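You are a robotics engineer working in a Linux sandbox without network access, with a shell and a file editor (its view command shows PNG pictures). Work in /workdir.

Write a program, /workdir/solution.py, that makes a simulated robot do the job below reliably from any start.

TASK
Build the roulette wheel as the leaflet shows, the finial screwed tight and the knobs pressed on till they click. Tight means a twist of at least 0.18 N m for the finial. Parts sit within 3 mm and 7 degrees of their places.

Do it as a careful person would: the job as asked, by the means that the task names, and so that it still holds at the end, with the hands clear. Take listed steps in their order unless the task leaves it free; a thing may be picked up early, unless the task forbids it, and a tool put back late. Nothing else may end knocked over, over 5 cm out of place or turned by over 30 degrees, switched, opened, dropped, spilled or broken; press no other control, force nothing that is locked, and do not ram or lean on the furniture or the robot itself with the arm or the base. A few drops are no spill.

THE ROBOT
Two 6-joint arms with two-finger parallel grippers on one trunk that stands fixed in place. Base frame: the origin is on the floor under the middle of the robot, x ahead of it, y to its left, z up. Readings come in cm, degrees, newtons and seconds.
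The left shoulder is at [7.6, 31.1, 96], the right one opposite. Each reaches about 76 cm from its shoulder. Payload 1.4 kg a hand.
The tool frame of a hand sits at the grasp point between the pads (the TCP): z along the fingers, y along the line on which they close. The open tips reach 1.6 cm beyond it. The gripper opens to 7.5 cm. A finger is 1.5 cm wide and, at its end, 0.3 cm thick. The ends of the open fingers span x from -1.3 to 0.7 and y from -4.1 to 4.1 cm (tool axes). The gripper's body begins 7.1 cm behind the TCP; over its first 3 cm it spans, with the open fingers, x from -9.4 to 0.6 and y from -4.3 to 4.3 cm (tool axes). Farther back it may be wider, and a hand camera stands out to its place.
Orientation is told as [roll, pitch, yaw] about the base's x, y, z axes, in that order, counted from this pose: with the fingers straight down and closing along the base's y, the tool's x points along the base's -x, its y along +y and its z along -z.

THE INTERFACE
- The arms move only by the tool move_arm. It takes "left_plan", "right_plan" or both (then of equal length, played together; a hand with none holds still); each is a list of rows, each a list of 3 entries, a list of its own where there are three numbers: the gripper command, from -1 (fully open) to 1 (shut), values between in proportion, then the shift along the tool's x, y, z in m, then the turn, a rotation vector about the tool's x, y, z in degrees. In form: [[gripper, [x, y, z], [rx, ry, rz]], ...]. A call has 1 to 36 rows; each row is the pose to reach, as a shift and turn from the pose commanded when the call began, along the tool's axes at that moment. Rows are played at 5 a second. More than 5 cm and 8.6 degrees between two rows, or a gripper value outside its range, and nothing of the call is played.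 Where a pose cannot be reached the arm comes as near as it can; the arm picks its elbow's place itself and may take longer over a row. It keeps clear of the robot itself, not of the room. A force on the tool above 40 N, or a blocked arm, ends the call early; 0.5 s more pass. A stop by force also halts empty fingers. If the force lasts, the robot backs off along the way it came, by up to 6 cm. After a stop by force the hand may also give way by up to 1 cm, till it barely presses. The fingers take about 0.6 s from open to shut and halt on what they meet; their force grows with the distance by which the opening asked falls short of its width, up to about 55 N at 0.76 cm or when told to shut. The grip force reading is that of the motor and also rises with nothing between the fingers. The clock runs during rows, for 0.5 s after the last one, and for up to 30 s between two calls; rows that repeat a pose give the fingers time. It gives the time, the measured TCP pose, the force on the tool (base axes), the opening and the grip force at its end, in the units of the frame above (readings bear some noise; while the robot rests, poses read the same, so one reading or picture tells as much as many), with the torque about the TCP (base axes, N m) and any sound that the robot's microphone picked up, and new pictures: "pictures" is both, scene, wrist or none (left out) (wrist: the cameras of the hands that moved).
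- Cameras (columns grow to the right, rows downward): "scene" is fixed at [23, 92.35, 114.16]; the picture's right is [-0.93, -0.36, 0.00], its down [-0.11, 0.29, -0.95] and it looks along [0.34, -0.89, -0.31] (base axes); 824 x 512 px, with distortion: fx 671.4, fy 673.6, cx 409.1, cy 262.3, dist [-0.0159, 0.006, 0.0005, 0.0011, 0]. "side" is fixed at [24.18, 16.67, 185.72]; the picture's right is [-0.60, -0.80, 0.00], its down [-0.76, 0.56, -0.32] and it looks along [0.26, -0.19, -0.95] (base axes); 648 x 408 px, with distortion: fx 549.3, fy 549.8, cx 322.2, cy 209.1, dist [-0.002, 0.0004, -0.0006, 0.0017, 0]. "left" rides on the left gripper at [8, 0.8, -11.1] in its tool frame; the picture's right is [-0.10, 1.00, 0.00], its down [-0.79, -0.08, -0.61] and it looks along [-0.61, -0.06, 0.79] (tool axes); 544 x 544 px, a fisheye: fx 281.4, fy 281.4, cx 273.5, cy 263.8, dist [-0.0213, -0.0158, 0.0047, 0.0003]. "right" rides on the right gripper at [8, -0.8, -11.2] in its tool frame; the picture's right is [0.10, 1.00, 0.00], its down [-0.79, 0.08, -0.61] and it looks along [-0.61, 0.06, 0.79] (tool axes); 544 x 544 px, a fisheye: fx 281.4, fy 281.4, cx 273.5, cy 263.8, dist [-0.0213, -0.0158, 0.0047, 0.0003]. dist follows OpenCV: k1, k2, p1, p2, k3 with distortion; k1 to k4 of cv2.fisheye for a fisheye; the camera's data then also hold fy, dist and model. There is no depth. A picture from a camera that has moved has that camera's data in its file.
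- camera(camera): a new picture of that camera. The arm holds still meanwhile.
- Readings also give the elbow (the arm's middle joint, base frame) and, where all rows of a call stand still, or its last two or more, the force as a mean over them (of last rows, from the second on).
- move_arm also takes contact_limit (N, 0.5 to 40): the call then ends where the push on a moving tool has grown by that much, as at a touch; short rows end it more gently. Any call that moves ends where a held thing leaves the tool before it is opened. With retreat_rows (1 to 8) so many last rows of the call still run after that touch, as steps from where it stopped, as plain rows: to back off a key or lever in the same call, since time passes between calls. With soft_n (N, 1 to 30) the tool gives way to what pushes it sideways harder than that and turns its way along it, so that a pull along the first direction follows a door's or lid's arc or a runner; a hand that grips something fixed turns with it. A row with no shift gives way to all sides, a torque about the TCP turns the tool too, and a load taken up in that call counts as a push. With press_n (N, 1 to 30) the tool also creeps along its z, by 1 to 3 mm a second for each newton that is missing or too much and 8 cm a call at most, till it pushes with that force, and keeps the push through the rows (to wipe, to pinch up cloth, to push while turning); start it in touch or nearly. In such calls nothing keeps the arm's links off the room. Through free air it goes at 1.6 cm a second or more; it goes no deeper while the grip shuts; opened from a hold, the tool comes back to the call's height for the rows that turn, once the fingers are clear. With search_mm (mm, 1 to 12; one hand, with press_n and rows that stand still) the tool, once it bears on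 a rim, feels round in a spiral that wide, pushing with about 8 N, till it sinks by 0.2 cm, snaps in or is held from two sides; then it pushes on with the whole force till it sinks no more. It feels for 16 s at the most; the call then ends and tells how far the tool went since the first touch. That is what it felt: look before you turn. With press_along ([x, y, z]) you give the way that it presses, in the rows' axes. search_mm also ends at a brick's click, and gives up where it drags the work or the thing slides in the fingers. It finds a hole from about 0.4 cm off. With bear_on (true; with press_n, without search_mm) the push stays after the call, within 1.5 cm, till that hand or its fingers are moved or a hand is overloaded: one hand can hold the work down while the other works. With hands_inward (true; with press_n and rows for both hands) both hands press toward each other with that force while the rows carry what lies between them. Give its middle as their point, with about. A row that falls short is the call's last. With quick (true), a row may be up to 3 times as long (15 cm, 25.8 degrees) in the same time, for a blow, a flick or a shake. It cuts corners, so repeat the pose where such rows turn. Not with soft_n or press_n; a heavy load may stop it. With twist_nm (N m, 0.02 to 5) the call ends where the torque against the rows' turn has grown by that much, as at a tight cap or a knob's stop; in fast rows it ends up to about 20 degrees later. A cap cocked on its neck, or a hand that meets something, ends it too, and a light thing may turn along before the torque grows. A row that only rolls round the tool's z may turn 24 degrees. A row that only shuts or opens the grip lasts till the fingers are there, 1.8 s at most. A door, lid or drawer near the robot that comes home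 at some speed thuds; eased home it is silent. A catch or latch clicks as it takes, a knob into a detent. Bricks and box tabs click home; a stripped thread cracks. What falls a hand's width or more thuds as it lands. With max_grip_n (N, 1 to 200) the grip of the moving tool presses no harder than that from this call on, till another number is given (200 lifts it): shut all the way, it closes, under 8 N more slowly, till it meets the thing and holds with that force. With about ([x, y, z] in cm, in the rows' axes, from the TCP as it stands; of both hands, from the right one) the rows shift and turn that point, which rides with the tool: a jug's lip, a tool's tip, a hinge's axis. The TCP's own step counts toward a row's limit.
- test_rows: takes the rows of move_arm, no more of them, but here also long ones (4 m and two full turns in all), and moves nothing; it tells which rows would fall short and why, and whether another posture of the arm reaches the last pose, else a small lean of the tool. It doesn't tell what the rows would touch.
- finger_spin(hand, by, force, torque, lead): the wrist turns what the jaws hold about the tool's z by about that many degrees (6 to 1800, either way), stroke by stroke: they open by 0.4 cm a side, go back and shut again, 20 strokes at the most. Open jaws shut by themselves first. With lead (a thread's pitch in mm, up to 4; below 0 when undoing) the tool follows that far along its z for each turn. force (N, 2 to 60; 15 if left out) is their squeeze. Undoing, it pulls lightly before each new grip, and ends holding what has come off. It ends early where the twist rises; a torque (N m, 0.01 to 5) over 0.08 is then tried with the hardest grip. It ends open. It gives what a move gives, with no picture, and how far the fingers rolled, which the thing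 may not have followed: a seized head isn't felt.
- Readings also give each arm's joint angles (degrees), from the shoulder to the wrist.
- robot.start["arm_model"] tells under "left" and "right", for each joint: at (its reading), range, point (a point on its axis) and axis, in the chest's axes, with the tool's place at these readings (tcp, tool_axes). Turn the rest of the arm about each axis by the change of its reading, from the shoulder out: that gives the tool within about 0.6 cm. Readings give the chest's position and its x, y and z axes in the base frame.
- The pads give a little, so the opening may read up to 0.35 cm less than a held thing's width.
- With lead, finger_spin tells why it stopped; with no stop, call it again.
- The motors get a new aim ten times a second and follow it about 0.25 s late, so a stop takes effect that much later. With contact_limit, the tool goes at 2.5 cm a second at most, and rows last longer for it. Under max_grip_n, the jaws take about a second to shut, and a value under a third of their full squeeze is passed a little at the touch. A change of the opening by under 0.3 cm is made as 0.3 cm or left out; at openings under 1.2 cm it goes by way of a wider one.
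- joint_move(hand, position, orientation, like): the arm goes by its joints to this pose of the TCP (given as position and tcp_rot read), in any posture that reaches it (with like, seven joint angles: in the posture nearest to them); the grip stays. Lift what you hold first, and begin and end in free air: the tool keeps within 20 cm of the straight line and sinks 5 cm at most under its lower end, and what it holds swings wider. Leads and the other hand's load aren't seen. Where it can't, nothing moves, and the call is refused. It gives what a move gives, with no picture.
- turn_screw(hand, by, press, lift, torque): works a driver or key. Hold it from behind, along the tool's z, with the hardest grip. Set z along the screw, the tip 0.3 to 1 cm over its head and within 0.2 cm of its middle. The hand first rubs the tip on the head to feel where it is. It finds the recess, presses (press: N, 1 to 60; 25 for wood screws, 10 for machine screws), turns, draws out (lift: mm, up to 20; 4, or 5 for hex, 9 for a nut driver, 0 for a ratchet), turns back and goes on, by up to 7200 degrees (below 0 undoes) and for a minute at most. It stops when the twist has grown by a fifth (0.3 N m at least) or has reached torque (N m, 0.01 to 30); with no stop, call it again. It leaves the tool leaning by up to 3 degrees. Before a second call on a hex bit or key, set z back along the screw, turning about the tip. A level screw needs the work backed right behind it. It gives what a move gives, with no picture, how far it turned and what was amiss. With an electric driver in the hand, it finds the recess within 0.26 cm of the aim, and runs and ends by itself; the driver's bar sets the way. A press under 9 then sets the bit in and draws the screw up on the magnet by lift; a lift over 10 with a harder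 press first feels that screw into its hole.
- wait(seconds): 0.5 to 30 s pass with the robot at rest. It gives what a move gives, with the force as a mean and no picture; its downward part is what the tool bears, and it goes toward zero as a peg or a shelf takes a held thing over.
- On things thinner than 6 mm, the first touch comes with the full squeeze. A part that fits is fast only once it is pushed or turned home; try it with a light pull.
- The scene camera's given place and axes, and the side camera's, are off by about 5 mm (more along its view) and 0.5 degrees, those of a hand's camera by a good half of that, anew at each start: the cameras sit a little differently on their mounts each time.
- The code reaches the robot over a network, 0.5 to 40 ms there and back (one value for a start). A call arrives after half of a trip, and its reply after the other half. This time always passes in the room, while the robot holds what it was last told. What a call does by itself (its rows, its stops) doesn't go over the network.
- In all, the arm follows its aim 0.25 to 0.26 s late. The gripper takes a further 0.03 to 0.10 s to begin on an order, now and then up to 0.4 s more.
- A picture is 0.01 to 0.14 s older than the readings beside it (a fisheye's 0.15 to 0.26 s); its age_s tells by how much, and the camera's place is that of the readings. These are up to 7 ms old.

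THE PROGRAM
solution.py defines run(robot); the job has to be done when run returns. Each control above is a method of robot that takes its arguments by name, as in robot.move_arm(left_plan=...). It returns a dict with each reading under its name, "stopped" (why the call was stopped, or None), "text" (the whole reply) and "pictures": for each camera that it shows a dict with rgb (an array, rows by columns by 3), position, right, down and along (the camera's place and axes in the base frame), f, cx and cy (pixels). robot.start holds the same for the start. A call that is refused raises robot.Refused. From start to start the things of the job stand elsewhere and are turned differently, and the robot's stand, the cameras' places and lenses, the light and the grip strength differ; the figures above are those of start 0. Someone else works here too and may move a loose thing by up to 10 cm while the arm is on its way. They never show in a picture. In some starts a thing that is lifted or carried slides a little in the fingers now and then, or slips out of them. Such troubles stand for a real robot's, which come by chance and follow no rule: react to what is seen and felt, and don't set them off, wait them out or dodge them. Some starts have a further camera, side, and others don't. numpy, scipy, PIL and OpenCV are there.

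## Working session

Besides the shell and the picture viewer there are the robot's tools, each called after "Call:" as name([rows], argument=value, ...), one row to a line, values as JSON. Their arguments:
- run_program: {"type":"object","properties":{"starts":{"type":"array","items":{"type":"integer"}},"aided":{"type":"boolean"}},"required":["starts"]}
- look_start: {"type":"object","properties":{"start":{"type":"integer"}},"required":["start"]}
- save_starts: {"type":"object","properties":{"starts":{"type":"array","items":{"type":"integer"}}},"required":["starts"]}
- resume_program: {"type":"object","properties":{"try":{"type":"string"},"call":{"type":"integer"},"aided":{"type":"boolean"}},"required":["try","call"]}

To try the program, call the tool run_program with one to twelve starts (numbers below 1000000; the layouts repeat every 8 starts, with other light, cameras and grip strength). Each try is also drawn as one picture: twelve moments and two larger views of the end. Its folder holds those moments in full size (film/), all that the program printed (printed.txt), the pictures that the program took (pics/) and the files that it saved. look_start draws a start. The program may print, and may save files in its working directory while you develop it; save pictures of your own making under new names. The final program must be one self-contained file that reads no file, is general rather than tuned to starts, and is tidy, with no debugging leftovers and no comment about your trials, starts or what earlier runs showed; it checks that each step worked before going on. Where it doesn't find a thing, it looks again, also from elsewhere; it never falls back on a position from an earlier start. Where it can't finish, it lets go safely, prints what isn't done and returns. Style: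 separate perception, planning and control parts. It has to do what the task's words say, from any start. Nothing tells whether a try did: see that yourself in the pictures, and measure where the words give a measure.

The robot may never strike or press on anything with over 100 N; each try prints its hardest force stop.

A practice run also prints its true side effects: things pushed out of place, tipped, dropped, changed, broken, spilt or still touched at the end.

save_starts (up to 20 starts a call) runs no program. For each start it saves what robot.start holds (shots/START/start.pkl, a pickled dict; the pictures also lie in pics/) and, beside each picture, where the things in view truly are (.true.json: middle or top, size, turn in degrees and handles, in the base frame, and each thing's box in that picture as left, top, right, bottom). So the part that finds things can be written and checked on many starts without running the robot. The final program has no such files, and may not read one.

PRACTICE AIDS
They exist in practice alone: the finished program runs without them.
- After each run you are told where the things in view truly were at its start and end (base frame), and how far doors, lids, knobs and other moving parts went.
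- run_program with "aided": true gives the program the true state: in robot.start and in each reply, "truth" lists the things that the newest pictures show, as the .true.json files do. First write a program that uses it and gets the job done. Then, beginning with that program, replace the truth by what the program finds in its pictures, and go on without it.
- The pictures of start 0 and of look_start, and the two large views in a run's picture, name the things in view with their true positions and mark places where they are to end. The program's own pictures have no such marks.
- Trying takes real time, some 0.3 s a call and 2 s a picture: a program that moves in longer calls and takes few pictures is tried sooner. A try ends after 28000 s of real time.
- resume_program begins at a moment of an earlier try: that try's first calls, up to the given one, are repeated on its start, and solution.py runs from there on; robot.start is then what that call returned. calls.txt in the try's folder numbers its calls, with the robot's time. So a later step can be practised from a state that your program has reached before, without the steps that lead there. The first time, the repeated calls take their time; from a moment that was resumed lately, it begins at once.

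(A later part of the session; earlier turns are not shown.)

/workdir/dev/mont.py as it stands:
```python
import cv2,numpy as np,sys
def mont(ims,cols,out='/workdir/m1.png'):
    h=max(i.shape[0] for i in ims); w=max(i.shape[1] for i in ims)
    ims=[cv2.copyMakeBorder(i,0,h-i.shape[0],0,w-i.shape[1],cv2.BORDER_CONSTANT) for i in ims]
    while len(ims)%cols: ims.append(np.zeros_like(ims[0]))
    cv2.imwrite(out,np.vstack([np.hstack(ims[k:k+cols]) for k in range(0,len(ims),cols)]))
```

```bash
cd /workdir; cat src/37_table* src/50_space* src/52_grasps* src/55_views*
```

```text
# ---- what lies on the table ----------------------------------------------------------

def cloth_colour(views, bowl):
    """The hue of the table top, taken from round the bowl."""
    ring = carry(bowl, np.vstack([ring_edge(radius, 0, 1)[:, :3] for radius in (17, 19, 21)]))
    hues = np.vstack([sample(view.hues, view.project(ring)[None])[0][view.shows(ring, [(BOWL, bowl, 1.0)]), :2]
                      for view in views])
    some = hues[::1 + len(hues) // 600]
    near = np.linalg.norm(hues[:, None] - some, axis=2) < 0.08
    return hues[near[:, near.sum(axis=0).argmax()]].mean(axis=0)


def silhouette(view, shape, pose):
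    """The mask of a shape in a view, and the pixel of the mask's corner."""
    lumps = [view.project(carry(pose, lump)) for lump in shape.lumps]
    corner = np.floor(np.min([lump.min(axis=0) for lump in lumps], axis=0)).astype(int)
    size = np.ceil(np.max([lump.max(axis=0) for lump in lumps], axis=0)).astype(int) - corner + 1
    mask = np.zeros(size[::-1] * 2, np.uint8)
    for lump in lumps:
        cv2.fillConvexPoly(mask, cv2.convexHull(np.round((lump - corner + 0.25) * 32).astype(np.int32)), 255, shift=4)
    return cv2.resize(mask, size, interpolation=cv2.INTER_AREA).astype(np.float32) / 255, corner


def cover(view, shape, pose, play=0.0):
    """Lays a silhouette, with some play, on what is not table.

    Gives the area in cm2 that this explains, less the table it would hide, and its share of the silhouette.
    """
    mask, corner = silhouette(view, shape, pose)
    scale = view.focal[0] / length(view.eye - pose[:3, 3])
    reach = round(play * scale)
    size = np.add(mask.shape[::-1], 2 * reach)
    patch = cv2.getRectSubPix(view.oddness.astype(np.float32), size, corner - reach + (size - 1) / 2)
    gain = float(cv2.matchTemplate(2 * patch - 1, mask, cv2.TM_CCORR).max())
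    return gain / scale ** 2, gain / mask.sum()


class TableMap:
    """The table from above, as most views agree on it."""

    PACE, CORNER, SIZE = 0.25, np.array([14.0, -84.0]), (304, 672)

    def __init__(self, views, height, blockers):
        self.views, self.height = views, height
        self.points = self.place(np.dstack(np.meshgrid(*map(np.arange, self.SIZE))))
        layers = np.array([self._layer(view, blockers) for view in views])
        count = np.isfinite(layers).sum(axis=0)
        self.seen = count > 0
        self.odd = np.take_along_axis(np.sort(layers, axis=0), (0.4 * count).astype(int)[None], 0)[0]
        self.odd[~self.seen] = 0.5
        self.bare = self.odd < 0.4
        wide = cv2.morphologyEx(self.bare.astype(np.uint8), cv2.MORPH_OPEN, disc(2.5 / self.PACE))
        _, labels, stats, _ = cv2.connectedComponentsWithStats(wide)
        areas = stats[1:, cv2.CC_STAT_AREA]
        top = np.zeros_like(wide)
        if len(areas):
            large = np.isin(labels, 1 + np.flatnonzero(areas > 0.15 * areas.max())).astype(np.uint8)
            cv2.fillConvexPoly(top, cv2.convexHull(cv2.findNonZero(large)), 1)
        self.top = top > 0

    def place(self, cells):
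        level = self.CORNER + self.PACE * np.asarray(cells)
        return np.concatenate([level, np.full_like(level[..., :1], self.height)], axis=-1)

    def _layer(self, view, blockers):
        points = self.points + 0.5 * UP
        coarse = points[2::4, 2::4]
        seen = np.linalg.norm(coarse - view.eye, axis=2) < 62
        seen[seen] = view.shows(coarse[seen], blockers)
        seen = cv2.resize(seen.astype(np.uint8), self.SIZE, interpolation=cv2.INTER_NEAREST) > 0
        return np.where(seen, sample(view.oddness, view.project(points), cv2.INTER_LINEAR), np.inf)

    def under(self, shape, pose, margin):
        """The cells below a shape."""
        mask = np.zeros(self.SIZE[::-1], np.uint8)
        for lump in shape.lumps:
            cells = (carry(pose, lump)[:, :2] - self.CORNER) / self.PACE
            cv2.fillConvexPoly(mask, cv2.convexHull(np.round(cells).astype(np.int32)), 1)
        return cv2.dilate(mask, disc(margin / self.PACE)) > 0

    def best_fit(self, shape, yaws, taken):
        """Where the footprint of a large shape fits best; gives the pose and how well, up to 1."""
        signs = np.where(taken, 0, 2 * self.odd - 1).astype(np.float32)
        middle, half = self.points[100, 100], round((shape.extent + 3) / self.PACE)
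        best = (None, -np.inf)
        for yaw in yaws:
            inner, edge, outer = (self.under(shape, upright(middle, yaw), margin)[100 - half:101 + half, 100 - half:101 + half]
                                  for margin in (0, 0.5, 1.75))
            kernel = inner / inner.sum() - (outer & ~edge) / (outer & ~edge).sum()
            fit = np.where(self.top, cv2.filter2D(signs, -1, kernel.astype(np.float32)) / 2, -1)
            at = np.unravel_index(fit.argmax(), fit.shape)
            if fit[at] > best[1]:
                best = (upright(self.points[at], yaw), float(fit[at]))
        return best

    def spots(self, taken):
        """The middles of small patches that are not table, the most marked first."""
        odd = np.where(taken | ~self.seen, 0, self.odd).astype(np.float32)
        marked = cv2.GaussianBlur(odd, (0, 0), 0.6 / self.PACE)
        around = cv2.blur(np.where(self.seen & ~taken, self.odd, 0).astype(np.float32), (29, 29))
        near_top = cv2.dilate(self.top.astype(np.uint8), disc(1 / self.PACE)) > 0
        peaks = (marked >= cv2.dilate(marked, disc(1.3 / self.PACE))) & (marked > 0.3) & (marked > around + 0.2)
        peaks &= near_top & (around < 0.55)
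        return self.points[peaks][np.argsort(-marked[peaks])]

    def screens(self, taken, centre):
        """Large things other than the parts, such as the leaflet, as tall shapes that lean away from a centre."""
        odd = (self.top & self.seen & ~self.bare & ~taken).astype(np.uint8)
        count, labels = cv2.connectedComponents(cv2.morphologyEx(odd, cv2.MORPH_OPEN, disc(4 / self.PACE)))
        found = []
        for label in range(1, count):
            foot = self.place(cv2.boxPoints(cv2.minAreaRect(cv2.findNonZero((labels == label).astype(np.uint8)))))
            middle = foot.mean(axis=0)
            away = direction(heading(middle - centre))
            found.append((Shape([Convex(np.vstack([foot, foot + 9 * away + 26 * UP]) - middle)]), frame(middle)))
        return found


def disc(radius):
    return cv2.getStructuringElement(cv2.MORPH_ELLIPSE, (2 * round(radius) + 1,) * 2)


def best_views(views, point, blockers, count):
    """The nearest views that show all round a point."""
    round_about = point + np.array([[1.5, 0, 0], [-1.5, 0, 0], [0, 1.5, 0], [0, -1.5, 0], [0, 0, 3]])
    clear = [view for view in views if view.shows(round_about, blockers).sum() >= 4]
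    return sorted(clear, key=lambda view: length(view.eye - point))[:count]


def mean_place(views, shape, pose, doubt, blockers):
    """An upright pose averaged over the views in which the shape is found."""
    matches = [locate(view, shape, pose, doubt, blockers) for view in views]
    steps = [step_between(pose, match.pose) for match in matches if match.score > 0.7]
    step = np.median(steps, axis=0) if steps else np.zeros(6)
    return upright(pose[:3, 3] + step[:3] * (1, 1, 0), yaw_of(pose) + step[5])


def find_things(table, known):
    """The tray and the parts that stand on the mapped table, besides the known things."""
    found, taken = [], np.zeros_like(table.seen)

    def accept(kind, pose, views, blockers):
        found.append(Thing(kind, mean_place(views, kind.shape, pose, spread(0.5, 0.15, 0.3 * DEG, 3 * DEG), blockers)))
        taken[table.under(kind.shape, found[-1].pose, 0.8)] = True

    def blockers():
        return [(thing.kind.shape, thing.pose, 0.2) for thing in known + found]

    for thing in known:
        taken |= table.under(thing.kind.shape, thing.pose, 0.8)
    for kind, yaws in ((A_ROTOR, [0]), (A_TRAY, range(0, 180, 6)), (A_CROSS, range(0, 90, 6))):
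        if all(thing.kind is not kind for thing in known):
            pose, fit = table.best_fit(kind.shape, np.multiply(yaws, DEG), taken)
            note(kind.name, fit)
            if fit > 0.62:
                accept(kind, pose, best_views(table.views, pose[:3, 3] + UP, blockers(), 4), blockers())
    for spot in table.spots(taken):
        views = best_views(table.views, spot, blockers(), 4)
        if views and all(thing.kind.shape.distance(localise(thing.pose, spot + 0.5 * UP)) > 0.8 for thing in known + found):
            fits = {kind: np.mean([cover(view, kind.shape, upright(spot), 0.8) for view in views], axis=0)
                    for kind in (A_BEARING, A_TURRET, A_FINIAL, A_KNOB)}
            kind = max(fits, key=lambda kind: fits[kind][0])
            note(spot[:2], len(views), kind.name, np.array(list(fits.values())).T.tolist().__class__ and np.array(list(fits.values())).T.ravel())
            if fits[kind][1] > 0.45:
                accept(kind, upright(spot), views, blockers())
    return found, taken
# ======================================================================================
# Planning
# ======================================================================================

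def hand_yaw(pose):
    return heading(pose[:3, 1]) - math.pi / 2


def arc_between(base, start, end):
    """Poses from start to end round an arm's base; a load that is upright at both ends stays so."""
    def polar(pose):
        out = pose[:3, 3] - base
        swing = heading(out - pose[:3, :3] @ HAND_OFFSET)
        yaw = swing + wrapped(hand_yaw(pose) - swing)
        return np.array([heading(out), length(out[:2]), out[2], yaw]), rot_z(-yaw) @ pose[:3, :3]

    (first, first_axes), (last, last_axes) = polar(start), polar(end)
    tipping, change = rotation_vector(last_axes @ first_axes.T), last - first
    travel = length([change[0] * max(first[1], last[1]), change[1], change[2]])
    count = 1 + int(max(travel / 1.5, math.hypot(change[3], length(tipping)) / (6 * DEG)))
    poses = []
    for part in np.arange(1, count + 1) / count:
        swing, out, up, yaw = first + part * change
        poses.append(frame(base + out * direction(swing) + up * UP, rot_z(yaw) @ rotation(part * tipping) @ first_axes))
    return poses


def line_between(start, end, pace=1.0, turn=5 * DEG):
    step = step_between(start, end)
    count = 1 + int(max(length(step[:3]) / pace, length(step[3:]) / turn))
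    return [nudged(start, step * k / count) for k in range(1, count)] + [end]


@dataclass
class Space:
    """What one arm has to keep clear of: the table, placed shapes and the other arm's balls."""
    model: ArmModel
    table: float
    obstacles: list
    other_arm: np.ndarray

    def balls(self, joints, gap):
        hand = hand_balls(round(gap, 1))
        return np.vstack([np.c_[carry(self.model.hand(joints), hand[:, :3]), hand[:, 3]],
                          arm_balls(self.model.base, joints)])

    def room(self, pose, gap, load=None, reserve=0.0):
        """The least clearance with the hand at a pose; load is (shape, its pose in the hand)."""
        joints = self.model.joints(pose)
        if joints is None or (joints < JOINT_LOW + reserve).any() or (joints > JOINT_HIGH - reserve).any():
            return -np.inf
        if joints[2] < JOINT_LOW[2] + 3 * reserve:
            return -np.inf
        balls = self.balls(joints, gap)
        if load:
            corners = carry(pose @ load[1], load[0].corners)
            balls = np.vstack([balls, np.c_[corners, np.zeros(len(corners))]])
        centres, radii = balls[:, :3], balls[:, 3]
        least = min(3.0, (centres[:, 2] - radii).min() - self.table, self.plate_room(pose, joints, gap, load))
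        for shape, place, margin in self.obstacles:
            if length(place[:3, 3] - pose[:3, 3]) < shape.extent + 22:
                local = localise(place, centres)
                near = np.linalg.norm(local, axis=1) - radii < shape.extent + least + margin
                if near.any():
                    least = min(least, (shape.distance(local[near]) - radii[near]).min() - margin)
        large = radii > 1
        gaps = np.linalg.norm(centres[large, None] - self.other_arm[:, :3], axis=2) - self.other_arm[:, 3]
        return min(least, (gaps - radii[large, None]).min())

    def plate_room(self, pose, joints, gap, load):
        """The robot holds off from its own shoulder plate, going by its readings and by open fingers."""
        if pose[0, 3] > 34:
            return np.inf
        rooms = [(PLATE.distance(carry(place, hand[:, :3])) - hand[:, 3]).min() - 0.5 for place, hand in
                 ((pose, hand_balls(round(gap, 1))), (tool_pose(self.model.base, joints), hand_balls(OPEN)))]
        if load:
            rooms.append(PLATE.distance(carry(pose @ load[1], load[0].corners)).min())
        return min(rooms)

    def route(self, start, end, gap, load=None):
        """A way that rises, swings over and comes down, no higher than it has to."""
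        rooms = [self.room(pose, gap, load) for pose in (start, end)]
        if rooms[1] == -np.inf:
            raise Trouble("a place is out of reach")

        def free(path, wanted):
            """Near an end that is itself tight, a way may be about as tight."""
            return all(self.room(pose, gap, load) >= min(wanted, *(
                max(room, -3) - 0.25 + 0.25 * apart(pose, tight) for tight, room in zip((start, end), rooms)))
                for pose in path[::-1])

        for wanted in (1.5, 0.8, 0.3):
            ups, downs = ([next((path for path in self.climbs(pose, rise) if free(path, wanted)), None)
                           for rise in (0, 2, 4, 7, 11, 16)] for pose in (start, end))
            pairs = [(up, down) for up in ups for down in downs if up and down]
            for up, down in sorted(pairs, key=lambda pair: pair[0][-1][2, 3] + pair[1][-1][2, 3]):
                over = arc_between(self.model.base, up[-1], down[-1])
                if free(over[::5], wanted) and free(over, wanted):
                    return up[1:] + over + down[-2::-1]
        raise Trouble("there is no free way for the arm")

    def climbs(self, pose, rise):
        """Ways up from a pose: straight, or drawing in or leaning out where the wrist has no more play."""
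        if not rise:
            yield [pose]
            return
        out = direction(heading(pose[:3, 3] - self.model.base))
        for shift, lean in ((0, 0), (-3, 0), (3, 0), (0, 10), (-6, 10), (0, 22)):
            first = raised(pose, min(rise, 2))
            top = nudged(pose, np.r_[rise * UP + shift * out, lean * DEG * np.cross(out, UP)])
            yield [pose] + line_between(pose, first) + line_between(first, top)
# ---- how to hold a part ----------------------------------------------------------------

def grasp_pose(kind, place, yaw, lean):
    """The hand round a part that stands upright at a place."""
    along = 0.3 * np.clip(lean / (30 * DEG), -1, 1)
    axes = hand_axes(yaw, lean)
    height = kind.tip_height + (FINGER_FRONT - abs(along)) * abs(math.sin(lean))
    return frame(place[:3, 3] + height * UP - axes @ (along, 0, FINGER_TIP), axes)


LEANS = np.array([10, 5, 15, 0, 20, 25, -5, 30, -10, 35, -15, 40, -20, 45, -25, 50, -30, 55]) * DEG


@dataclass
class Grasp:
    yaw: float
    lean: float
    cost: float


def grasp_cost(space, kind, place, yaw, lean, rise):
    """What it costs to hold a part at a place so, and to lift it by rise; infinite if it cannot be done."""
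    pose = grasp_pose(kind, place, yaw, lean)
    if space.room(pose, kind.opening, reserve=3 * DEG) < 0 or space.room(raised(pose, rise), kind.opening, reserve=2 * DEG) < 0:
        return np.inf
    joints = space.model.joints(pose)
    cramped = np.maximum(0, 1 - np.minimum(joints - JOINT_LOW, JOINT_HIGH - joints) / np.array([10, 10, 35, 8, 15, 15]) / DEG)
    eye, middle = carry(raised(pose, 1.5), space.model.mount[:3, 3]), place[None, :3, 3] + kind.tip_height * UP
    hidden = PLATE.cuts(middle, eye, 1.2)[0]
    return (abs(lean - 10 * DEG) / (20 * DEG)) ** 1.5 + 0.3 * joints[5] ** 2 + 2 * cramped @ cramped + 3 * hidden


def best_grasp(space, kind, place, lean, rise, turns=None):
    turns = kind.grip_turns if turns is None else turns
    bearing = heading(place[:3, 3] - space.model.base)
    yaws = [yaw_of(place) + turn for turn in turns] or bearing + np.arange(-120, 121, 15) * DEG
    return min((Grasp(yaw, lean, grasp_cost(space, kind, place, yaw, lean, rise)) for yaw in yaws),
               key=lambda grasp: grasp.cost)
# ---- where to look from ----------------------------------------------------------------

def polar_pose(base, swing, reach, height, yaw=0.0, lean=0.0):
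    """A hand pose by its bearing and distance from an arm's base; yaw counts from that bearing."""
    return frame(base + reach * direction(swing) + height * UP, hand_axes(swing + yaw, lean))


def survey_poses(base):
    """High poses from which one hand's camera sees its half of the table."""
    inward = -np.sign(base[1])
    return [polar_pose(base, inward * swing * DEG, reach, height, inward * yaw * DEG, lean * DEG)
            for swing, reach, height, yaw, lean in
            ((-40, 32, 2, 0, 3), (-5, 42, 4, 0, 15), (0, 25, 0, 0, 0), (38, 42, 2, -10, 12), (48, 32, 0, -45, 0))]


def calibration_poses(space, shot, bowl, count):
    """Postures, as unlike each other as can be, from which the camera sees much of the bowl."""
    base, random = space.model.base, np.random.default_rng(0)
    ring = carry(bowl, [slot[:3, 3] for slot in SLOTS])
    far = length((bowl[:3, 3] - base)[:2])
    view, found = View(shot.picture, None), []
    for _ in range(1500):
        pose = polar_pose(base, heading(bowl[:3, 3] - base) + random.uniform(-0.8, 0.8), random.uniform(20, min(far + 6, 60)),
                          bowl[2, 3] - base[2] + random.uniform(16, 25), random.uniform(-1.2, 1.2), random.uniform(-0.2, 0.8))
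        view.pose, view.blockers = pose @ space.model.mount, [(fingers(OPEN), pose, 0), (PLATE, np.eye(4), 0)]
        distance = length(view.eye - bowl[:3, 3])
        if distance < 46 and view.eye[2] - bowl[2, 3] > 0.55 * distance and view.shows(ring).sum() >= 6:
            if space.room(pose, OPEN, reserve=8 * DEG) > 2.5:
                found.append((distance, pose))
    found = [pose for _, pose in sorted(found, key=lambda item: item[0])[:max(20, len(found) // 2)]]
    joints = np.array([space.model.joints(pose) for pose in found]).reshape(-1, 6) * (1, 1.5, 1.5, 1, 1.3, 0.6)
    chosen = [0] if found else []
    while 0 < len(chosen) < min(count, len(found)):
        chosen.append(np.linalg.norm(joints[:, None] - joints[chosen], axis=2).min(axis=1).argmax())
    return sorted((found[k] for k in chosen), key=hand_yaw)
```

```bash
cd /workdir; cat src/60_arm* src/70_cell* dev/build.sh dev/tail.py dev/lib.py dev/t7.py
```

```text
# ======================================================================================
# Control
# ======================================================================================

STIFFNESS = np.array([80, 80, 80, 10, 10, 10.0])
SHAKE = np.array([0.6, 1.7, -1.5, 0.9, 0.6, 0.5]) * DEG


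def reading_of(reply, side):
    turn = Rotation.from_euler("xyz", reply[side + "_tcp_rot"], degrees=True).as_matrix()
    return frame(reply[side + "_position"], turn @ HAND_DOWN)


def camera_of(picture):
    left, _, right = np.linalg.svd(np.array([picture["right"], picture["down"], picture["along"]], float).T)
    return frame(picture["position"], left @ right)


class Arm:
    """Moves one hand to true poses. Friction in the joints is shaken out by a fading quiver."""

    def __init__(self, robot, side):
        self.robot, self.side, self.reply = robot, side, robot.start
        self.aim = reading_of(self.reply, side)
        base = np.array(self.reply["chest position"], float) + (6, 30 if side == "left" else -30, 0)
        self.model = ArmModel(base, inverse(self.aim) @ camera_of(self.reply["pictures"][side]))
        self.opening = OPEN
        self.lag = np.zeros(6)
        self.load = None

    @property
    def joints(self):
        return joints_for(self.model.base, reading_of(self.reply, self.side))

    @property
    def hand(self):
        return self.model.hand(self.joints)

    @property
    def gap(self):
        return self.reply[self.side + "_finger_gap"]

    @property
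    def force(self):
        return np.array(self.reply.get(self.side + "_mean force", self.reply[self.side + "_force"]))

    def aim_for(self, pose):
        joints = self.model.joints(pose)
        if joints is None:
            raise Trouble("a place is out of reach")
        return joints + self.lag

    def strain(self, pose, force, point, twist=0.0):
        """The give of the joints when the hand, at a pose, pushes on a point and twists about the vertical."""
        joints = self.model.joints(pose)
        start = self.model.hand(joints)
        slopes = np.array([step_between(start, self.model.hand(joints + 1e-5 * axis)) for axis in np.eye(6)]) * 1e5
        torque = np.cross(point - pose[:3, 3], force) / 100 + twist * UP
        return slopes @ np.r_[np.asarray(force) / 100, torque] / STIFFNESS

    def play(self, aims, **options):
        """Plays rows of joint angles; gives False if the robot stopped short."""
        poses = [self.aim]
        for joints in aims:
            poses += line_between(poses[-1], tool_pose(self.model.base, joints), 4.9, 8.4 * DEG)
        for first in range(1, len(poses), 36):
            batch = poses[first:first + 36]
            steps = [inverse(self.aim) @ pose for pose in batch]
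            rows = [[1 - 2 * self.opening / OPEN, (step[:3, 3] / 100).tolist(),
                     (rotation_vector(step[:3, :3]) / DEG).tolist()] for step in steps]
            self.reply = self.robot.move_arm(**{self.side + "_plan": rows}, **options)
            self.aim = batch[-1]
            if self.reply["stopped"]:
                self.aim = tool_pose(self.model.base, self.joints + self.lag)
                return False
        return True

    def follow(self, path, speed=4.0, settle=False):
        """Runs along a dense path at so many cm a row, starting and ending gently."""
        aims = np.array([joints_for(self.model.base, self.aim)] + [self.aim_for(pose) for pose in path])
        poses = [self.hand] + path
        steps = [step_between(a, b) for a, b in zip(poses, poses[1:])]
        rows = np.cumsum([0] + [max(length(step[:3]) / speed, length(step[3:]) / (7.5 * DEG), 1e-6) for step in steps])
        count = math.ceil(rows[-1]) + 1
        paces = np.minimum(1, 0.5 * np.minimum(np.arange(1, count + 1), np.arange(count, 0, -1)))
        times = np.cumsum(paces) / paces.sum() * rows[-1]
        aims = list(np.array([np.interp(times, rows, column) for column in aims.T]).T)
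        done = self.play(aims + (quiver([aims[-1]] * 10, 1.0, 0.0) if settle else [aims[-1]]))
        if done and settle:
            self.lag = aims[-1] - self.joints
        return done

    def settle(self, pose, within=0.05):
        """Brings the hand, in free air, exactly to a nearby pose."""
        for _ in range(3):
            if not self.follow(line_between(self.hand, pose), 1.5, settle=True):
                return False
            if length(self.hand[:3, 3] - pose[:3, 3]) < within:
                break
        return True

    def set_grip(self, opening, **options):
        self.opening = opening
        return self.play([joints_for(self.model.base, self.aim)] * 2, **options)

    def shoot(self):
        picture = self.robot.camera(camera=self.side)["pictures"][self.side]
        return Shot(self.model, picture, self.joints, self.gap)


def quiver(aims, first, last):
    """Adds to rows of joint angles a to-and-fro whose strength runs from first to last."""
    strengths = np.linspace(first, last, len(aims))
    return [aim + SHAKE * strength * (-1) ** k for k, (aim, strength) in enumerate(zip(aims, strengths))]
class Cell:
    """The two arms and what is known of the table and the things on it."""

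    def __init__(self, robot):
        self.robot = robot
        self.arms = [Arm(robot, side) for side in SIDES]
        self.table, self.bowl, self.things = -np.inf, None, []
        self.overview = []

    def other(self, arm):
        return self.arms[1 - self.arms.index(arm)]

    def space(self, arm, close=(), floor=0.0):
        other = self.other(arm)
        balls = Space(other.model, 0, [], None).balls(other.joints, other.gap)
        balls[:, 3] += 1
        obstacles = [(thing.kind.shape, thing.pose, 0.0 if thing in close else 0.4) for thing in self.things]
        return Space(arm.model, self.table + floor, obstacles, balls[balls[:, 3] > 1.3])

    def go(self, arm, pose, floor=0.0, settle=True):
        path = self.space(arm, floor=floor).route(arm.hand, pose, max(arm.gap, arm.opening), arm.load)
        return arm.follow(path, 3.0 if arm.load else 4.5, settle)

    def park(self, arm, floor=0.0):
        outward = np.sign(arm.model.base[1])
        self.go(arm, polar_pose(arm.model.base, outward * 40 * DEG, 27, 3, 0, 5 * DEG), floor, settle=False)

    def survey(self):
        """Looks over the table with both hands and learns the arms' errors from the bowl."""
        shots = []
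        for arm in self.arms:
            for pose, opening in zip(survey_poses(arm.model.base), itertools.cycle((OPEN, 5.5, 3.5))):
                arm.opening = opening
                self.go(arm, pose)
                shots.append(arm.shoot())
            arm.opening = OPEN
            self.park(arm)
            arm.model.sight_fingers([shot for shot in shots if shot.model is arm.model])
        self.overview = list(shots)
        sightings = [sighting for sighting in map(sight_bowl, shots) if sighting]
        if not sightings:
            raise Trouble("the bowl is nowhere to be seen")
        self.learn(sightings)
        for arm in self.arms:
            for pose in calibration_poses(self.space(arm, floor=11), shots[0], self.bowl.pose, 6):
                self.go(arm, pose, floor=11)
                shot = arm.shoot()
                self.overview.append(shot)
                sightings += filter(None, [sight_bowl(shot, self.bowl.pose)])
            self.park(arm, floor=11)
        self.learn(sightings)

    def learn(self, sightings):
        result = calibrate_allowing_a_move(sightings)
        for model, errors in result.errors.items():
            model.errors = errors
        self.bowl = Thing(A_BOWL, result.bowls[-1])
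        self.table, self.things = self.bowl.pose[2, 3], [self.bowl]
        note("learn", len(sightings), result.cost, np.round(result.misfits, 1), self.bowl.pose[:3, 3], yaw_of(self.bowl.pose) / DEG, len(result.bowls))
#!/bin/bash
# usage: build.sh < main code   (dev build)
cd /workdir; (for f in src/*.py; do cat $f; echo; echo; done; cat dev/tail.py; cat) > solution.py; python -m py_compile solution.py

# ---------------- dev harness ----------------
import pickle, os, time, traceback, copy
np.set_printoptions(precision=2,suppress=True,linewidth=200)
LOG=[]; NOTES=[]; T0=time.time()
def note(*a):
    s=' '.join(('%.2f'%x if isinstance(x,float) else str(x)) for x in a); NOTES.append('[%d %.0fs] '%(len(LOG),time.time()-T0)+s)
    with open('notes.txt','a') as f: f.write(NOTES[-1]+'\n')
class Recorder:
    def __init__(s,robot): s._r=robot; s.start=robot.start; s.Refused=robot.Refused
    def __getattr__(s,name):
        if name.startswith('_'): raise AttributeError(name)
        f=getattr(s._r,name)
        def call(**kw):
            try: rep=f(**kw)
            except s.Refused as e: note('REFUSED',e,[np.r_[np.array(r[1])*100,r[2]] for r in (kw.get('right_plan') or kw.get('left_plan') or [])[:7]]); raise
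            LOG.append((name,kw,{k:v for k,v in rep.items() if k not in('scene','side','left','right')}))
            if rep.get('stopped'): note('STOPPED',name,rep['stopped'])
            return rep
        return call
def truth(name):
    for _,_,rep in LOG[::-1]:
        t=[t for t in rep.get('truth') or [] if name in t['name']]
        if t: return t
    return []
class Pick(pickle.Pickler):
    def persistent_id(s,o):
        if isinstance(o,Recorder): return 'robot'
        return NAMED.get(id(o))
NAMED={}
def checkpoint(name,obj):
    NAMED.update({id(v):k for k,v in globals().items() if isinstance(v,(Shape,Lathe,Convex,type)) or type(v).__name__=='Kind'})
    NAMED.pop(id(type),None)
    for k in [k for k,v in NAMED.items() if isinstance(globals()[v],type) and globals()[v].__module__!=__name__]: NAMED.pop(k)
    with open('ck_%s.pkl'%name,'wb') as f: Pick(f).dump(obj)
    note('checkpoint',name,'call',len(LOG))
def restore(path,robot):
    class U(pickle.Unpickler):
        def persistent_load(s,k): return robot if k=='robot' else globals()[k]
    return U(open(path,'rb')).load()
def run(robot):
    r=Recorder(robot)
    try: main(r)
    except Exception: note(traceback.format_exc()); print(traceback.format_exc()[-600:])
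    finally: pickle.dump((robot.start,LOG),open('log.pkl','wb'))
"""loads src modules into one namespace for dev scripts"""
import glob,os,pickle,sys,time
for _f in sorted(glob.glob('/workdir/src/*.py')): exec(compile(open(_f).read(),_f,'exec'),globals())
np.set_printoptions(precision=2,suppress=True,linewidth=200)
from mont import mont
def crop(view,P,r,size=400,matches=(),gamma=0.7):
    u=view.project(np.array(P,float)); h=2*r*281/length(view.eye-P); s=size/h
    M=np.array([[s,0,size/2-s*u[0]],[0,s,size/2-s*u[1]]])
    im=cv2.warpAffine((255*(view.rgb[:,:,::-1]/255.)**gamma).astype(np.uint8),M,(size,size),flags=cv2.INTER_CUBIC)
    for m in matches:
        if m.outline is None: continue
        px=view.project(carry(m.pose,m.outline.rows[:,:3])) @M[:,:2].T+M[:,2]
        for p,w in zip(px,m.weights): cv2.circle(im,tuple(np.round(p*8).astype(int)),12,(0,0,255) if w>.4 else (255,0,0),-1,cv2.LINE_AA,3)
        cv2.putText(im,'%.2f'%m.score,(2,14),0,.5,(255,255,255))
    return im
BASES={'left':np.array([6,30,96.]),'right':np.array([6,-30,96.])}
def read_pose_(rep,side): return frame(rep[side+'_position'],Rotation.from_euler('xyz',rep[side+'_tcp_rot'],degrees=True).as_matrix()@HAND_DOWN)
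def cam_pose_(pic):
    u,_,vt=np.linalg.svd(np.array([pic['right'],pic['down'],pic['along']],float).T); return frame(pic['position'],u@vt)
def logpics(run,tag=None): return [e for e in pickle.load(open(f'/workdir/runs/{run}/log.pkl','rb')) if e['kind']=='pic' and (tag is None or e['tag']==tag)]
import traceback
def note(*a): print(*a)
def load_ck(run,name,robot=None):
    class U(pickle.Unpickler):
        def persistent_load(s,k): return robot if k=='robot' else globals()[k]
    return U(open(f'/workdir/runs/{run}/ck_{name}.pkl','rb')).load()
def load_log(run): return pickle.load(open(f'/workdir/runs/{run}/log.pkl','rb'))
class ReplayEnd(Exception): pass
class Replay:
    class Refused(Exception): pass
    def __init__(s,run,at=0):
        s.start,s.log=load_log(run); s.i=at
    def __getattr__(s,name):
        if name.startswith('_'): raise AttributeError(name)
        def call(**kw):
            if s.i>=len(s.log) or s.log[s.i][0]!=name: raise ReplayEnd((s.i,name))
            s.i+=1; return s.log[s.i-1][2]
        return call
import json
KINDS={'bowl':A_BOWL,'bearing':A_BEARING,'rotor':A_ROTOR,'turret':A_TURRET,'cross':A_CROSS,'deflector':A_DEFLECTOR,'finial':A_FINIAL,'knob':A_KNOB}
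def tpose(t): return upright([*t['centre'][:2],t['foot_top_z'][0]],t['yaw']*DEG)
def true_things(k):
    seen={}
    for f in glob.glob(f'/workdir/shots/{k}/pics/*.true.json')+glob.glob(f'/workdir/shots/{k}/*.true.json'):
        j=json.load(open(f)); j=j if isinstance(j,list) else [v for v in j.values() if isinstance(v,list)][0]
        for t in j: seen[(t['name'],tuple(t['centre']))]=t
    T=[Thing(KINDS[t['name'].split()[-1]],tpose(t)) for t in seen.values()]
    d=[t.pose for t in T if t.kind is A_DEFLECTOR]; m=np.mean([p[:3,3] for p in d],0); m[2]=74
    return T+[Thing(A_TRAY,upright(m,yaw_of(d[0])))]
def ideal(side): return ArmModel(BASES[side],frame((8,.8 if side=='left' else -.8,-11.1)))
exec(open('lib.py').read())
runs=['038_start104','038_start105','038_start106','038_start109','038_start110','038_start111']
ims=[]; V='-v' in sys.argv
if not V: note=lambda *a:0
for r in runs[:2] if V else runs:
    c=load_ck(r,'survey'); t=time.time(); B=c.bowl.pose
    for a in c.arms: a.model.cloth=None; a.model.cloth=cloth_colour([s.view() for s in c.overview if s.model is a.model],B)
    T=TableMap([s.view() for s in c.overview],c.table,[(BOWL,B,.5)]); t1=time.time()
    F,taken=find_things(T,[c.bowl]); S=T.screens(taken,B[:3,3])
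    print(r,[a.model.cloth for a in c.arms],'%.1f %.1f'%(t1-t,time.time()-t1),[(f.kind.name[:3],*f.pose[:2,3].round(1).tolist()) for f in F],len(S))
    im=cv2.cvtColor((T.odd*200).astype(np.uint8),cv2.COLOR_GRAY2BGR); im[~T.top,0]=90
    for f in F: cv2.putText(im,f.kind.name[:2],tuple(((f.pose[:2,3]-T.CORNER)/.25).astype(int).tolist()),0,.4,(0,0,255))
    for s,p in S: cv2.polylines(im,[((carry(p,s.corners[:4])[:,:2]-T.CORNER)/.25).astype(np.int32)],True,(0,255,0))
    ims.append(im[20:-60,:270])
cv2.imwrite('../m1.png',np.hstack(ims))
```

```bash
cd /workdir; cat dev/exp.py dev/exp2.py
```

```text
# experiment helpers
KINDS={'bearing':A_BEARING,'rotor':A_ROTOR,'turret':A_TURRET,'cross':A_CROSS,'deflector':A_DEFLECTOR,'finial':A_FINIAL,'knob':A_KNOB}
def tpose(t): return upright([*t['centre'][:2],t['foot_top_z'][0]],t['yaw']*DEG)
def seed(c,run):
    c.bowl.kind=A_BOWL
    st,log=pickle.load(open(f'../{run}/log.pkl','rb')); T=st['truth']; b=tpose([t for t in T if 'bowl' in t['name']][0])
    b=upright(b[:3,3],yaw_of(c.bowl.pose)+wrapped(yaw_of(b)-yaw_of(c.bowl.pose),90*DEG)); c.fix=c.bowl.pose@inverse(b)
    for t in T:
        for k,K in KINDS.items():
            if k in t['name'].split()[-1]: c.things.append(Thing(K,c.fix@tpose(t)))
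    d=[t.pose for t in c.things if t.kind is A_DEFLECTOR]; m=np.mean([p[:3,3] for p in d],0); m[2]=c.table
    c.things.append(Thing(A_TRAY,upright(m,yaw_of(d[0]))))
def of(c,K): return [t for t in c.things if t.kind is K]
SHOTS=[]
def shoot(arm,tag):
    s=arm.shoot(); SHOTS.append((tag,arm.side,s.picture,s.joints,s.gap,LOG[-1][2].get('truth'))); pickle.dump(SHOTS,open('shots.pkl','wb')); return s.view()
def tr(c,name,near):
    L=truth(name)
    if not L: return None
    t=min(L,key=lambda t:length(carry(c.fix,t['centre'])-near)); return t['centre'],t['yaw'],t['tilt'],t['foot_top_z']
def xpick(c,arm,t,yaw,lean):
    K=t.kind; arm.opening=K.opening; top=K.shape.corners[:,2].max()-K.tip_height
    for h,d in((min(top,2)+3,.5),(min(top,2)+.5,.2)):
        g=raised(grasp_pose(K,t.pose,yaw,lean),h)
        if d>.3: c.go(arm,g)
        else: arm.settle(g)
        v=shoot(arm,'pre'+K.name); m=locate(v,K.shape,t.pose,spread(d,.12,.4*DEG,3*DEG)); note('see',K.name,m.score,m.share,step_between(t.pose,m.pose)*[1,1,1,57,57,57])
        if K.grip_turns: yaw+=wrapped(yaw_of(m.pose)-yaw_of(t.pose))
        t.pose=upright(m.pose[:3,3],yaw_of(m.pose))
    arm.settle(grasp_pose(K,t.pose,yaw,lean)); shoot(arm,'at'+K.name); arm.set_grip(0); held=inverse(arm.hand)@t.pose
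    note('closed',arm.gap,arm.reply[arm.side+'_grasp_force'],arm.force)
    held=xheld(arm,K,held,'closed'); c.things.remove(t)
    arm.follow(line_between(arm.hand,raised(arm.hand,3)),1.5,True); held=xheld(arm,K,held,'lifted'); arm.load=(K.shape,held); note('force',arm.force,tr(c,K.name,arm.hand[:3,3]))
    return held
def xheld(arm,K,held,tag,v=None):
    v=v or shoot(arm,tag+K.name); e=v.hand@held; m=locate(v,K.shape,e,spread_in(v.hand[:3,:3],[.1,.1,.1,1*DEG,2*DEG,1*DEG])); new=inverse(v.hand)@m.pose
    note('held',tag,m.score,m.share,new[:3,3],step_between(held,new)*[1,1,1,57,57,57]); return new
def xbowl(c,v,bl=()):
    m=fit_bowl(v,c.bowl.pose,spread(.3,.2,.4*DEG,1*DEG),bl); note('bowl',m.score,m.share,step_between(c.bowl.pose,m.pose)*[1,1,1,57,57,57]); return m.pose
def descend(arm,pose,depth,n=10,s=(.8,.5)):
    arm.play(quiver([arm.aim_for(raised(pose,-depth*k/n)) for k in range(1,n+1)],*s)+quiver([arm.aim_for(raised(pose,-depth))]*5,s[1],0))
    return arm.hand[:3,3]-pose[:3,3]
def close_poses(c,arm,t,n,lift=(2.5,6),aimh=1.0,rng=np.random.default_rng(1)):
    sp=c.space(arm); base=arm.model.base; out=[]
    top=t.kind.shape.corners[:,2].max()
    for _ in range(1500):
        yaw=heading(t.pose[:3,3]-base)+rng.uniform(-1.9,1.9); lean=rng.uniform(-.4,.8)
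        P=frame(t.pose[:3,3]+(top+rng.uniform(*lift))*UP+np.r_[rng.normal(size=2)*1.0,0]-direction(yaw)*rng.uniform(0,3)*(1+lean),hand_axes(yaw,lean))
        if sp.room(P,OPEN,reserve=4*DEG)<.8: continue
        eye=carry(P,arm.model.mount[:3,3])
        if PLATE.cuts(t.pose[None,:3,3],eye,1.5)[0]: continue
        out.append((P,unit(eye-t.pose[:3,3])))
        if len(out)>60: break
    if not out: return []
    D=np.array([d for _,d in out]); ch=[int(D[:,2].argmin())]
    while len(ch)<min(n,len(out)): ch.append(np.linalg.norm(D[:,None]-D[ch],axis=2).min(1).argmax())
    return sorted([out[k][0] for k in ch],key=hand_yaw)
def begin(robot):
    k='18' if robot.start['truth'] and [t for t in robot.start['truth'] if 'bowl' in t['name']][0]['centre'][0]<40 else '24'
    c=restore(f'../012_start{k}/ck_survey.pkl',robot); seed(c,f'012_start{k}')
    for a in c.arms: a.aim=tool_pose(a.model.base,joints_for(a.model.base,a.aim))
    return c,k
def xplan(c,arm,t,target,close,rise=2):
    sp=c.space(arm,close=[t]+close); sp.obstacles=[o for o in sp.obstacles if o[1] is not t.pose]; best=(np.inf,)
    for lean in LEANS:
        a=best_grasp(sp,t.kind,t.pose,lean,2)
        if a.cost==np.inf: continue
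        b=best_grasp(sp,t.kind,target,lean,rise,())
        if a.cost+b.cost<best[0]: best=(a.cost+b.cost,a,b)
    note('plan',t.kind.name,best[0],[(round(g.yaw/DEG),round(g.lean/DEG)) for g in best[1:]]); return best[1:]
def fuse(v,shape,pose,doubt,bl=(),tag=''):
    m=locate(v,shape,pose,doubt,bl); D=np.linalg.inv(np.linalg.inv(doubt)+m.information)
    note('see',tag,m.score,m.share,step_between(pose,m.pose)*[1,1,1,57,57,57],np.sqrt(np.diag(D))[:3]); return m.pose,D
DRIFT=spread(.03,.03,.1*DEG,.1*DEG)
def pick2(c,arm,t,g):
    K=t.kind; arm.opening=K.opening; top=K.shape.corners[:,2].max()-K.tip_height; yaw=g.yaw; D=spread(.6,.4,.4*DEG,3*DEG)
    for i,h in enumerate((min(top,2)+3,min(top,2)+.5)):
        P=raised(grasp_pose(K,t.pose,yaw,g.lean),h)
        while c.space(arm).room(P,K.opening)==-np.inf: P=raised(P,-.5); note('lower')
        if i==0: c.go(arm,P)
        else: arm.settle(P)
        p,D=fuse(shoot(arm,'pre'+K.name),K.shape,t.pose,D+DRIFT,tag=K.name)
        if K.grip_turns: yaw+=wrapped(yaw_of(p)-yaw_of(t.pose))
        t.pose=upright(p[:3,3],yaw_of(p))
    arm.settle(grasp_pose(K,t.pose,yaw,g.lean)); p,D=fuse(shoot(arm,'at'+K.name),K.shape,t.pose,D+DRIFT,tag='at'); t.pose=upright(p[:3,3],yaw_of(p))
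    arm.set_grip(0); held=inverse(arm.hand)@t.pose
    note('closed',arm.gap,arm.reply[arm.side+'_grasp_force'],arm.force)
    held=xheld(arm,K,held,'closed'); c.things.remove(t); P=raised(arm.hand,2); lag=arm.lag.copy()
    arm.settle(P); note('dlag',(arm.lag-lag)/DEG); held=xheld(arm,K,held,'lifted'); arm.load=(K.shape,held); note('force',arm.force,tr(c,K.name,arm.hand[:3,3]))
    return held
def over(held,place,yaw):
    """hand pose with the held part upright at place, hand yaw as given"""
    H=upright(place)@inverse(held); return swung(H,place,wrapped(yaw-hand_yaw(H)))
def push(arm,H,depth,tag,K,n=10,s=(.8,.5)):
    d=descend(arm,H,depth,n,s); T=truth(K.name); note(tag,depth,d,arm.force,arm.gap,[(t['centre'],t['yaw'],t['tilt'],t['foot_top_z']) for t in T if length(np.array(t['centre'][:2])-H[:2,3])<8],[l for l in arm.reply['text'].split('\n') if 'sound' in l or 'heard' in l]); return d
def xrotor(c,v,bl):
    r=c.rotor; m=locate(v,ROTOR,r.pose,spread(.3,.2,.4*DEG,1*DEG),bl); note('rotor',m.score,m.share,step_between(r.pose,m.pose)*[1,1,1,57,57,57]); r.pose=upright(m.pose[:3,3]); return m.pose
def state(tag,arm):
    o=[]
    for n in('finial','rotor','cross','turret','bowl'):
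        t=truth(n)[0]; o.append('%s %s y%.0f t%.0f'%(n[:3],t['centre'],t['yaw'],t['tilt']))
    note(tag,' | '.join(o),'F',arm.force,'T',arm.reply[arm.side+'_ft_torque'],arm.gap,[l for l in arm.reply['text'].split('\n') if 'sound' in l or 'hear' in l])
def pinned(arm,q,depth):
    return arm.aim_for(raised(q,-depth))
def xstage(c,arm,t,place):
    K=t.kind; a,b=xplan(c,arm,t,upright(place),[],2); held=pick2(c,arm,t,a)
    H=over(held,np.array(place),b.yaw); c.go(arm,raised(H,1.5)); push(arm,raised(H,1.5),1.9,'put',K); arm.set_grip(K.opening); arm.load=None; P=arm.hand@held; t.pose=upright(P[:3,3],yaw_of(P)); c.things.append(t); arm.settle(raised(arm.hand,3.5))
def xholder(c,arm,helper,H,ctr,span):
    """best (pose, stroke start)"""
    me=Space(arm.model,0,[],None); sp=c.space(helper); sp.obstacles=[(s,p,-.3 if s is ROTOR else m) for s,p,m in sp.obstacles]; sp.other_arm=np.array([[0,0,0,0.]])
    sweeps={}
    for a in range(-120,121,15):
        P=swung(H,ctr,a*DEG); j=arm.model.joints(P)
        if j is not None and (j>JOINT_LOW+.07).all() and (j<JOINT_HIGH-.07).all(): sweeps[a]=me.balls(j,4.)
    b0=heading(helper.model.base-c.rotor.pose[:3,3]); best=(-9,)
    for dphi in range(-45,46,15):
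      for dy in range(-45,46,15):
        for lean in range(15,56,10):
            p=c.rotor.pose[:3,3]+7.8*direction(b0+dphi*DEG)+1.35*UP; ax=hand_axes(b0+math.pi+dy*DEG,lean*DEG); P=frame(p-ax@(.55,0,1.65),ax)
            r=sp.room(raised(P,.6),0.,reserve=4*DEG)
            if r<.5: continue
            B=sp.balls(helper.model.joints(P),0.)
            cl={a:(np.linalg.norm(B[:,None,:3]-S[:,:3],axis=2)-B[:,3:]-S[:,3]).min() for a,S in sweeps.items()}
            for a in cl:
                if all(a-k in cl for k in range(0,span+1,15)):
                    s=min(cl[a-k] for k in range(0,span+1,15)); s=min(s,4)-.002*abs(a-span/2)-.01*lean
                    if s>best[0]: best=(s,P,a,(dphi,dy,lean))
    note('holder',best[0],best[2:]); return best[1:3]
def st2(tag,arm):
    f,r,x=(truth(n)[0] for n in('finial','rotor','cross'))
    note(tag,'fin y%.0f z%.1f t%.0f rot y%.0f t%.0f rel %.0f'%(f['yaw'],f['centre'][2],f['tilt'],r['yaw'],r['tilt'],(f['yaw']-r['yaw'])%360),'T',arm.reply[arm.side+'_ft_torque'][2],'F',arm.force,[(k,arm.reply[k]) for k in arm.reply if 'sound' in k or 'hear' in k])
def lean_on(arm,Q,F,pt,n=3,s=.5,twist=0.):
    q=arm.aim_for(Q)+arm.strain(Q,F,pt,twist); q0=joints_for(arm.model.base,arm.aim); return arm.play(list(np.linspace(q0,q,n+1))[1:]+quiver([q]*4,s,0))
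TIPC=np.array([(x,y,FINGER_TIP) for x in(-.58,.55) for y in(-.33,.33)])
def xholder2(c,arm,helper,H,ctr,span,r=8.0,show=6):
    me=Space(arm.model,0,[],None); sp=c.space(helper); sp.obstacles=[(s,p,-.3 if s is ROTOR else m) for s,p,m in sp.obstacles]; sp.other_arm=np.array([[0,0,0,0.]])
    sweeps={}
    for a in range(-120,121,15):
        P=swung(H,ctr,a*DEG); j=arm.model.joints(P)
        if j is not None and (j>JOINT_LOW+.07).all() and (j<JOINT_HIGH-.07).all(): sweeps[a]=me.balls(j,7.5)
    b0=heading(helper.model.base-c.rotor.pose[:3,3]); out=[]
    for dphi in range(-30,31,30):
      for roll in range(-90,91,45):
        for lean in range(10,46,5):
            p=c.rotor.pose[:3,3]+r*direction(b0+dphi*DEG)+1.35*UP; ax=hand_axes(heading(p-helper.model.base),lean*DEG)@rot_z(roll*DEG); low=TIPC[np.argsort((TIPC@ax.T)[:,2])[:2]].mean(0); P=frame(p-ax@low,ax)
            if sp.room(raised(P,.6),0.,reserve=4*DEG)<.5 or sp.room(raised(P,3),0.,reserve=3*DEG)<.5: continue
            q=helper.model.joints(P); s=helper.strain(P,-UP,p); d=step_between(tool_pose(helper.model.base,q),tool_pose(helper.model.base,q+s))
            B=sp.balls(q,7.5)
            cl={a:(np.linalg.norm(B[:,None,:3]-S[:,:3],axis=2)-B[:,3:]-S[:,3]).min() for a,S in sweeps.items()}
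            best=max([(min(cl[a-k] for k in range(0,span+1,15)),a) for a in cl if all(a-k in cl for k in range(0,span+1,15))])
            out.append((best[0],best[1],dphi,roll,lean,length(d[:3]),np.abs(s).max()/DEG,P,p))
    out=[o for o in out if o[0]>1]; out.sort(key=lambda o:o[5])
    for o in out[:show]: note('holder',np.array(o[:7]))
    return out
```

```bash
cd /workdir; ls runs/035_start18 | head -20; for r in 033_start18 035_start18; do echo == $r; cut -c1-210 runs/$r/notes.txt | tail -32; done
```

```text
calls.txt
film
film.png
log.pkl
notes.txt
pics
printed.txt
shots.pkl
solution.py
== 033_start18
[4 11s] hold fin y53 z86.8 t4 rot y114 t4 rel 299 T -0.01 F [ 0.9 -1.6 10. ] []
[8 17s] [ 0.06  0.04  0.05  0.   -0.    0.  ]
[9 18s] 0.89 [ 0.02 -0.11 -0.01  0.39 -0.25  0.03] [-0.28  0.54  0.09 -3.67 -2.12  0.01]
[12 23s] [ 0.07  0.1  -0.01 -0.   -0.   -0.  ]
[13 24s] grip fin y53 z86.8 t4 rot y114 t4 rel 299 T -0.05 F [-0.14 -0.13 -0.16] []
[14 25s] turn 6 lag 2.0 tip a117.0 L9.0 fin y52 z86.8 t4 rot y113 t4 rel 299 T 0.25 F [-0.84 -0.19  0.01] []
[15 26s] turn 12 lag 2.8 tip a115.9 L9.5 fin y50 z86.8 t4 rot y112 t4 rel 298 T 0.34 F [-0.18  0.21  0.06] []
[16 27s] turn 18 lag 2.8 tip a114.2 L9.3 fin y46 z86.8 t4 rot y110 t4 rel 296 T 0.45 F [-1.98 -0.09 -0.41] []
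[17 28s] turn 24 lag 3.0 tip a111.7 L9.1 fin y42 z86.8 t5 rot y106 t5 rel 296 T 0.34 F [-1.8   0.64  0.05] []
[18 29s] turn 30 lag 3.3 tip a111.1 L8.3 fin y38 z86.8 t5 rot y104 t5 rel 294 T 0.38 F [-1.64  0.73  0.79] []
[19 30s] turn 36 lag 3.3 tip a110.8 L9.1 fin y36 z86.8 t5 rot y103 t5 rel 293 T 0.42 F [-0.06 -0.28  0.3 ] []
[20 31s] turn 42 lag 3.3 tip a110.8 L8.8 fin y34 z86.8 t5 rot y102 t5 rel 292 T 0.43 F [-0.24  0.16  0.48] []
[21 32s] turn 48 lag 3.1 tip a110.8 L8.5 fin y34 z86.8 t5 rot y101 t5 rel 293 T 0.40 F [-0.96  0.26 -0.03] []
[22 33s] turn 54 lag 2.6 tip a110.7 L8.8 fin y33 z86.8 t5 rot y101 t5 rel 292 T 0.31 F [-1.61  0.1   0.  ] []
[23 34s] turn 60 lag 1.6 tip a110.7 L8.5 fin y33 z86.8 t5 rot y101 t5 rel 292 T 0.18 F [-0.1   0.05 -0.12] []
[24 34s] turn 66 lag 2.1 tip a110.7 L8.7 fin y33 z86.8 t5 rot y101 t5 rel 292 T 0.22 F [-1.46 -0.29  0.  ] []
[25 35s] turn 72 lag 2.2 tip a110.7 L8.8 fin y32 z86.8 t5 rot y101 t5 rel 291 T 0.29 F [ 0.62 -0.32 -0.39] []
[33 44s] free fin y37 z86.7 t0 rot y106 t0 rel 291 T -0.03 F [ 2.7 -2.7 -2.6] []
[34 45s] checkpoint tight call 34
== 035_start18
[1 18s] engage [ 0.13 -0.01  0.26  0.06 -0.4   0.1 ] [ 0.3  0.  -0.1] [([32.8, -26.2, 85.7], 1)] 106.00 0 1.39 []
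[2 19s] press 3 [ 0.11 -0.05 -0.02  0.03 -0.21 -0.  ] [2.2 0.6 1.5] [([32.7, -26.2, 85.4], 1)] 106.00 0 1.39 []
[3 21s] press 6 [-0.04  0.42 -0.19 -1.45 -0.71  0.06] [0.5 0.2 3.7] [([32.6, -25.8, 85.3], 1)] 106.00 2 1.39 []
[4 22s] press 9 [-0.17  0.66 -0.35 -3.75 -1.14  0.19] [ 0.3 -0.1  7. ] [([32.5, -25.6, 85.1], 4)] 106.00 4 1.39 []
[5 23s] press 13 [-0.18  0.64 -0.4  -3.85 -1.16  0.08] [ 0.   0.3 10.8] [([32.5, -25.5, 85.1], 4)] 106.00 5 1.39 []
[6 24s] press 16 [-0.15  0.69 -0.5  -3.86 -1.06 -0.02] [-2.   1.2 12.2] [([32.5, -25.5, 85.0], 4)] 106.00 5 1.39 [('heard', 'snap')]
[7 26s] press 19 [-0.14  0.67 -0.52 -3.92 -1.27 -0.14] [ 2.4  2.1 15.9] [([32.5, -25.5, 85.0], 4)] 106.00 5 1.39 []
[8 27s] press 22 [-0.16  0.66 -0.54 -3.92 -1.27 -0.14] [ 1.2  1.7 17.6] [([32.5, -25.5, 85.0], 4)] 106.00 5 1.39 []
[9 29s] press 25 [-0.18  0.68 -0.54 -4.05 -1.09 -0.15] [ 1.2  0.9 20.7] [([32.5, -25.5, 85.0], 4)] 106.00 5 1.39 []
[10 30s] press 28 [-0.33  0.63 -0.69 -4.11 -0.7  -0.13] [-0.1  1.5 23.4] [([32.5, -25.5, 85.0], 4)] 106.00 5 1.39 []
[11 31s] press 31 [-0.4   0.64 -0.78 -4.23 -0.63 -0.05] [ 1.1  1.5 25.1] [([32.5, -25.5, 85.0], 4)] 106.00 5 1.39 []
[13 34s] ease [ 0.11 -0.01 -0.13 -0.22 -0.46 -0.15] [-2.4 -0.1 -2.4] [([32.8, -26.2, 85.3], 1)] 106.00 0 1.39 []
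[17 37s] free [ 0.1  -0.02  3.06  0.02 -0.11 -0.1 ] [-1.4  0.2 -1.2] [([32.8, -26.2, 85.3], 0)] 106.00 0 2.87 []
```

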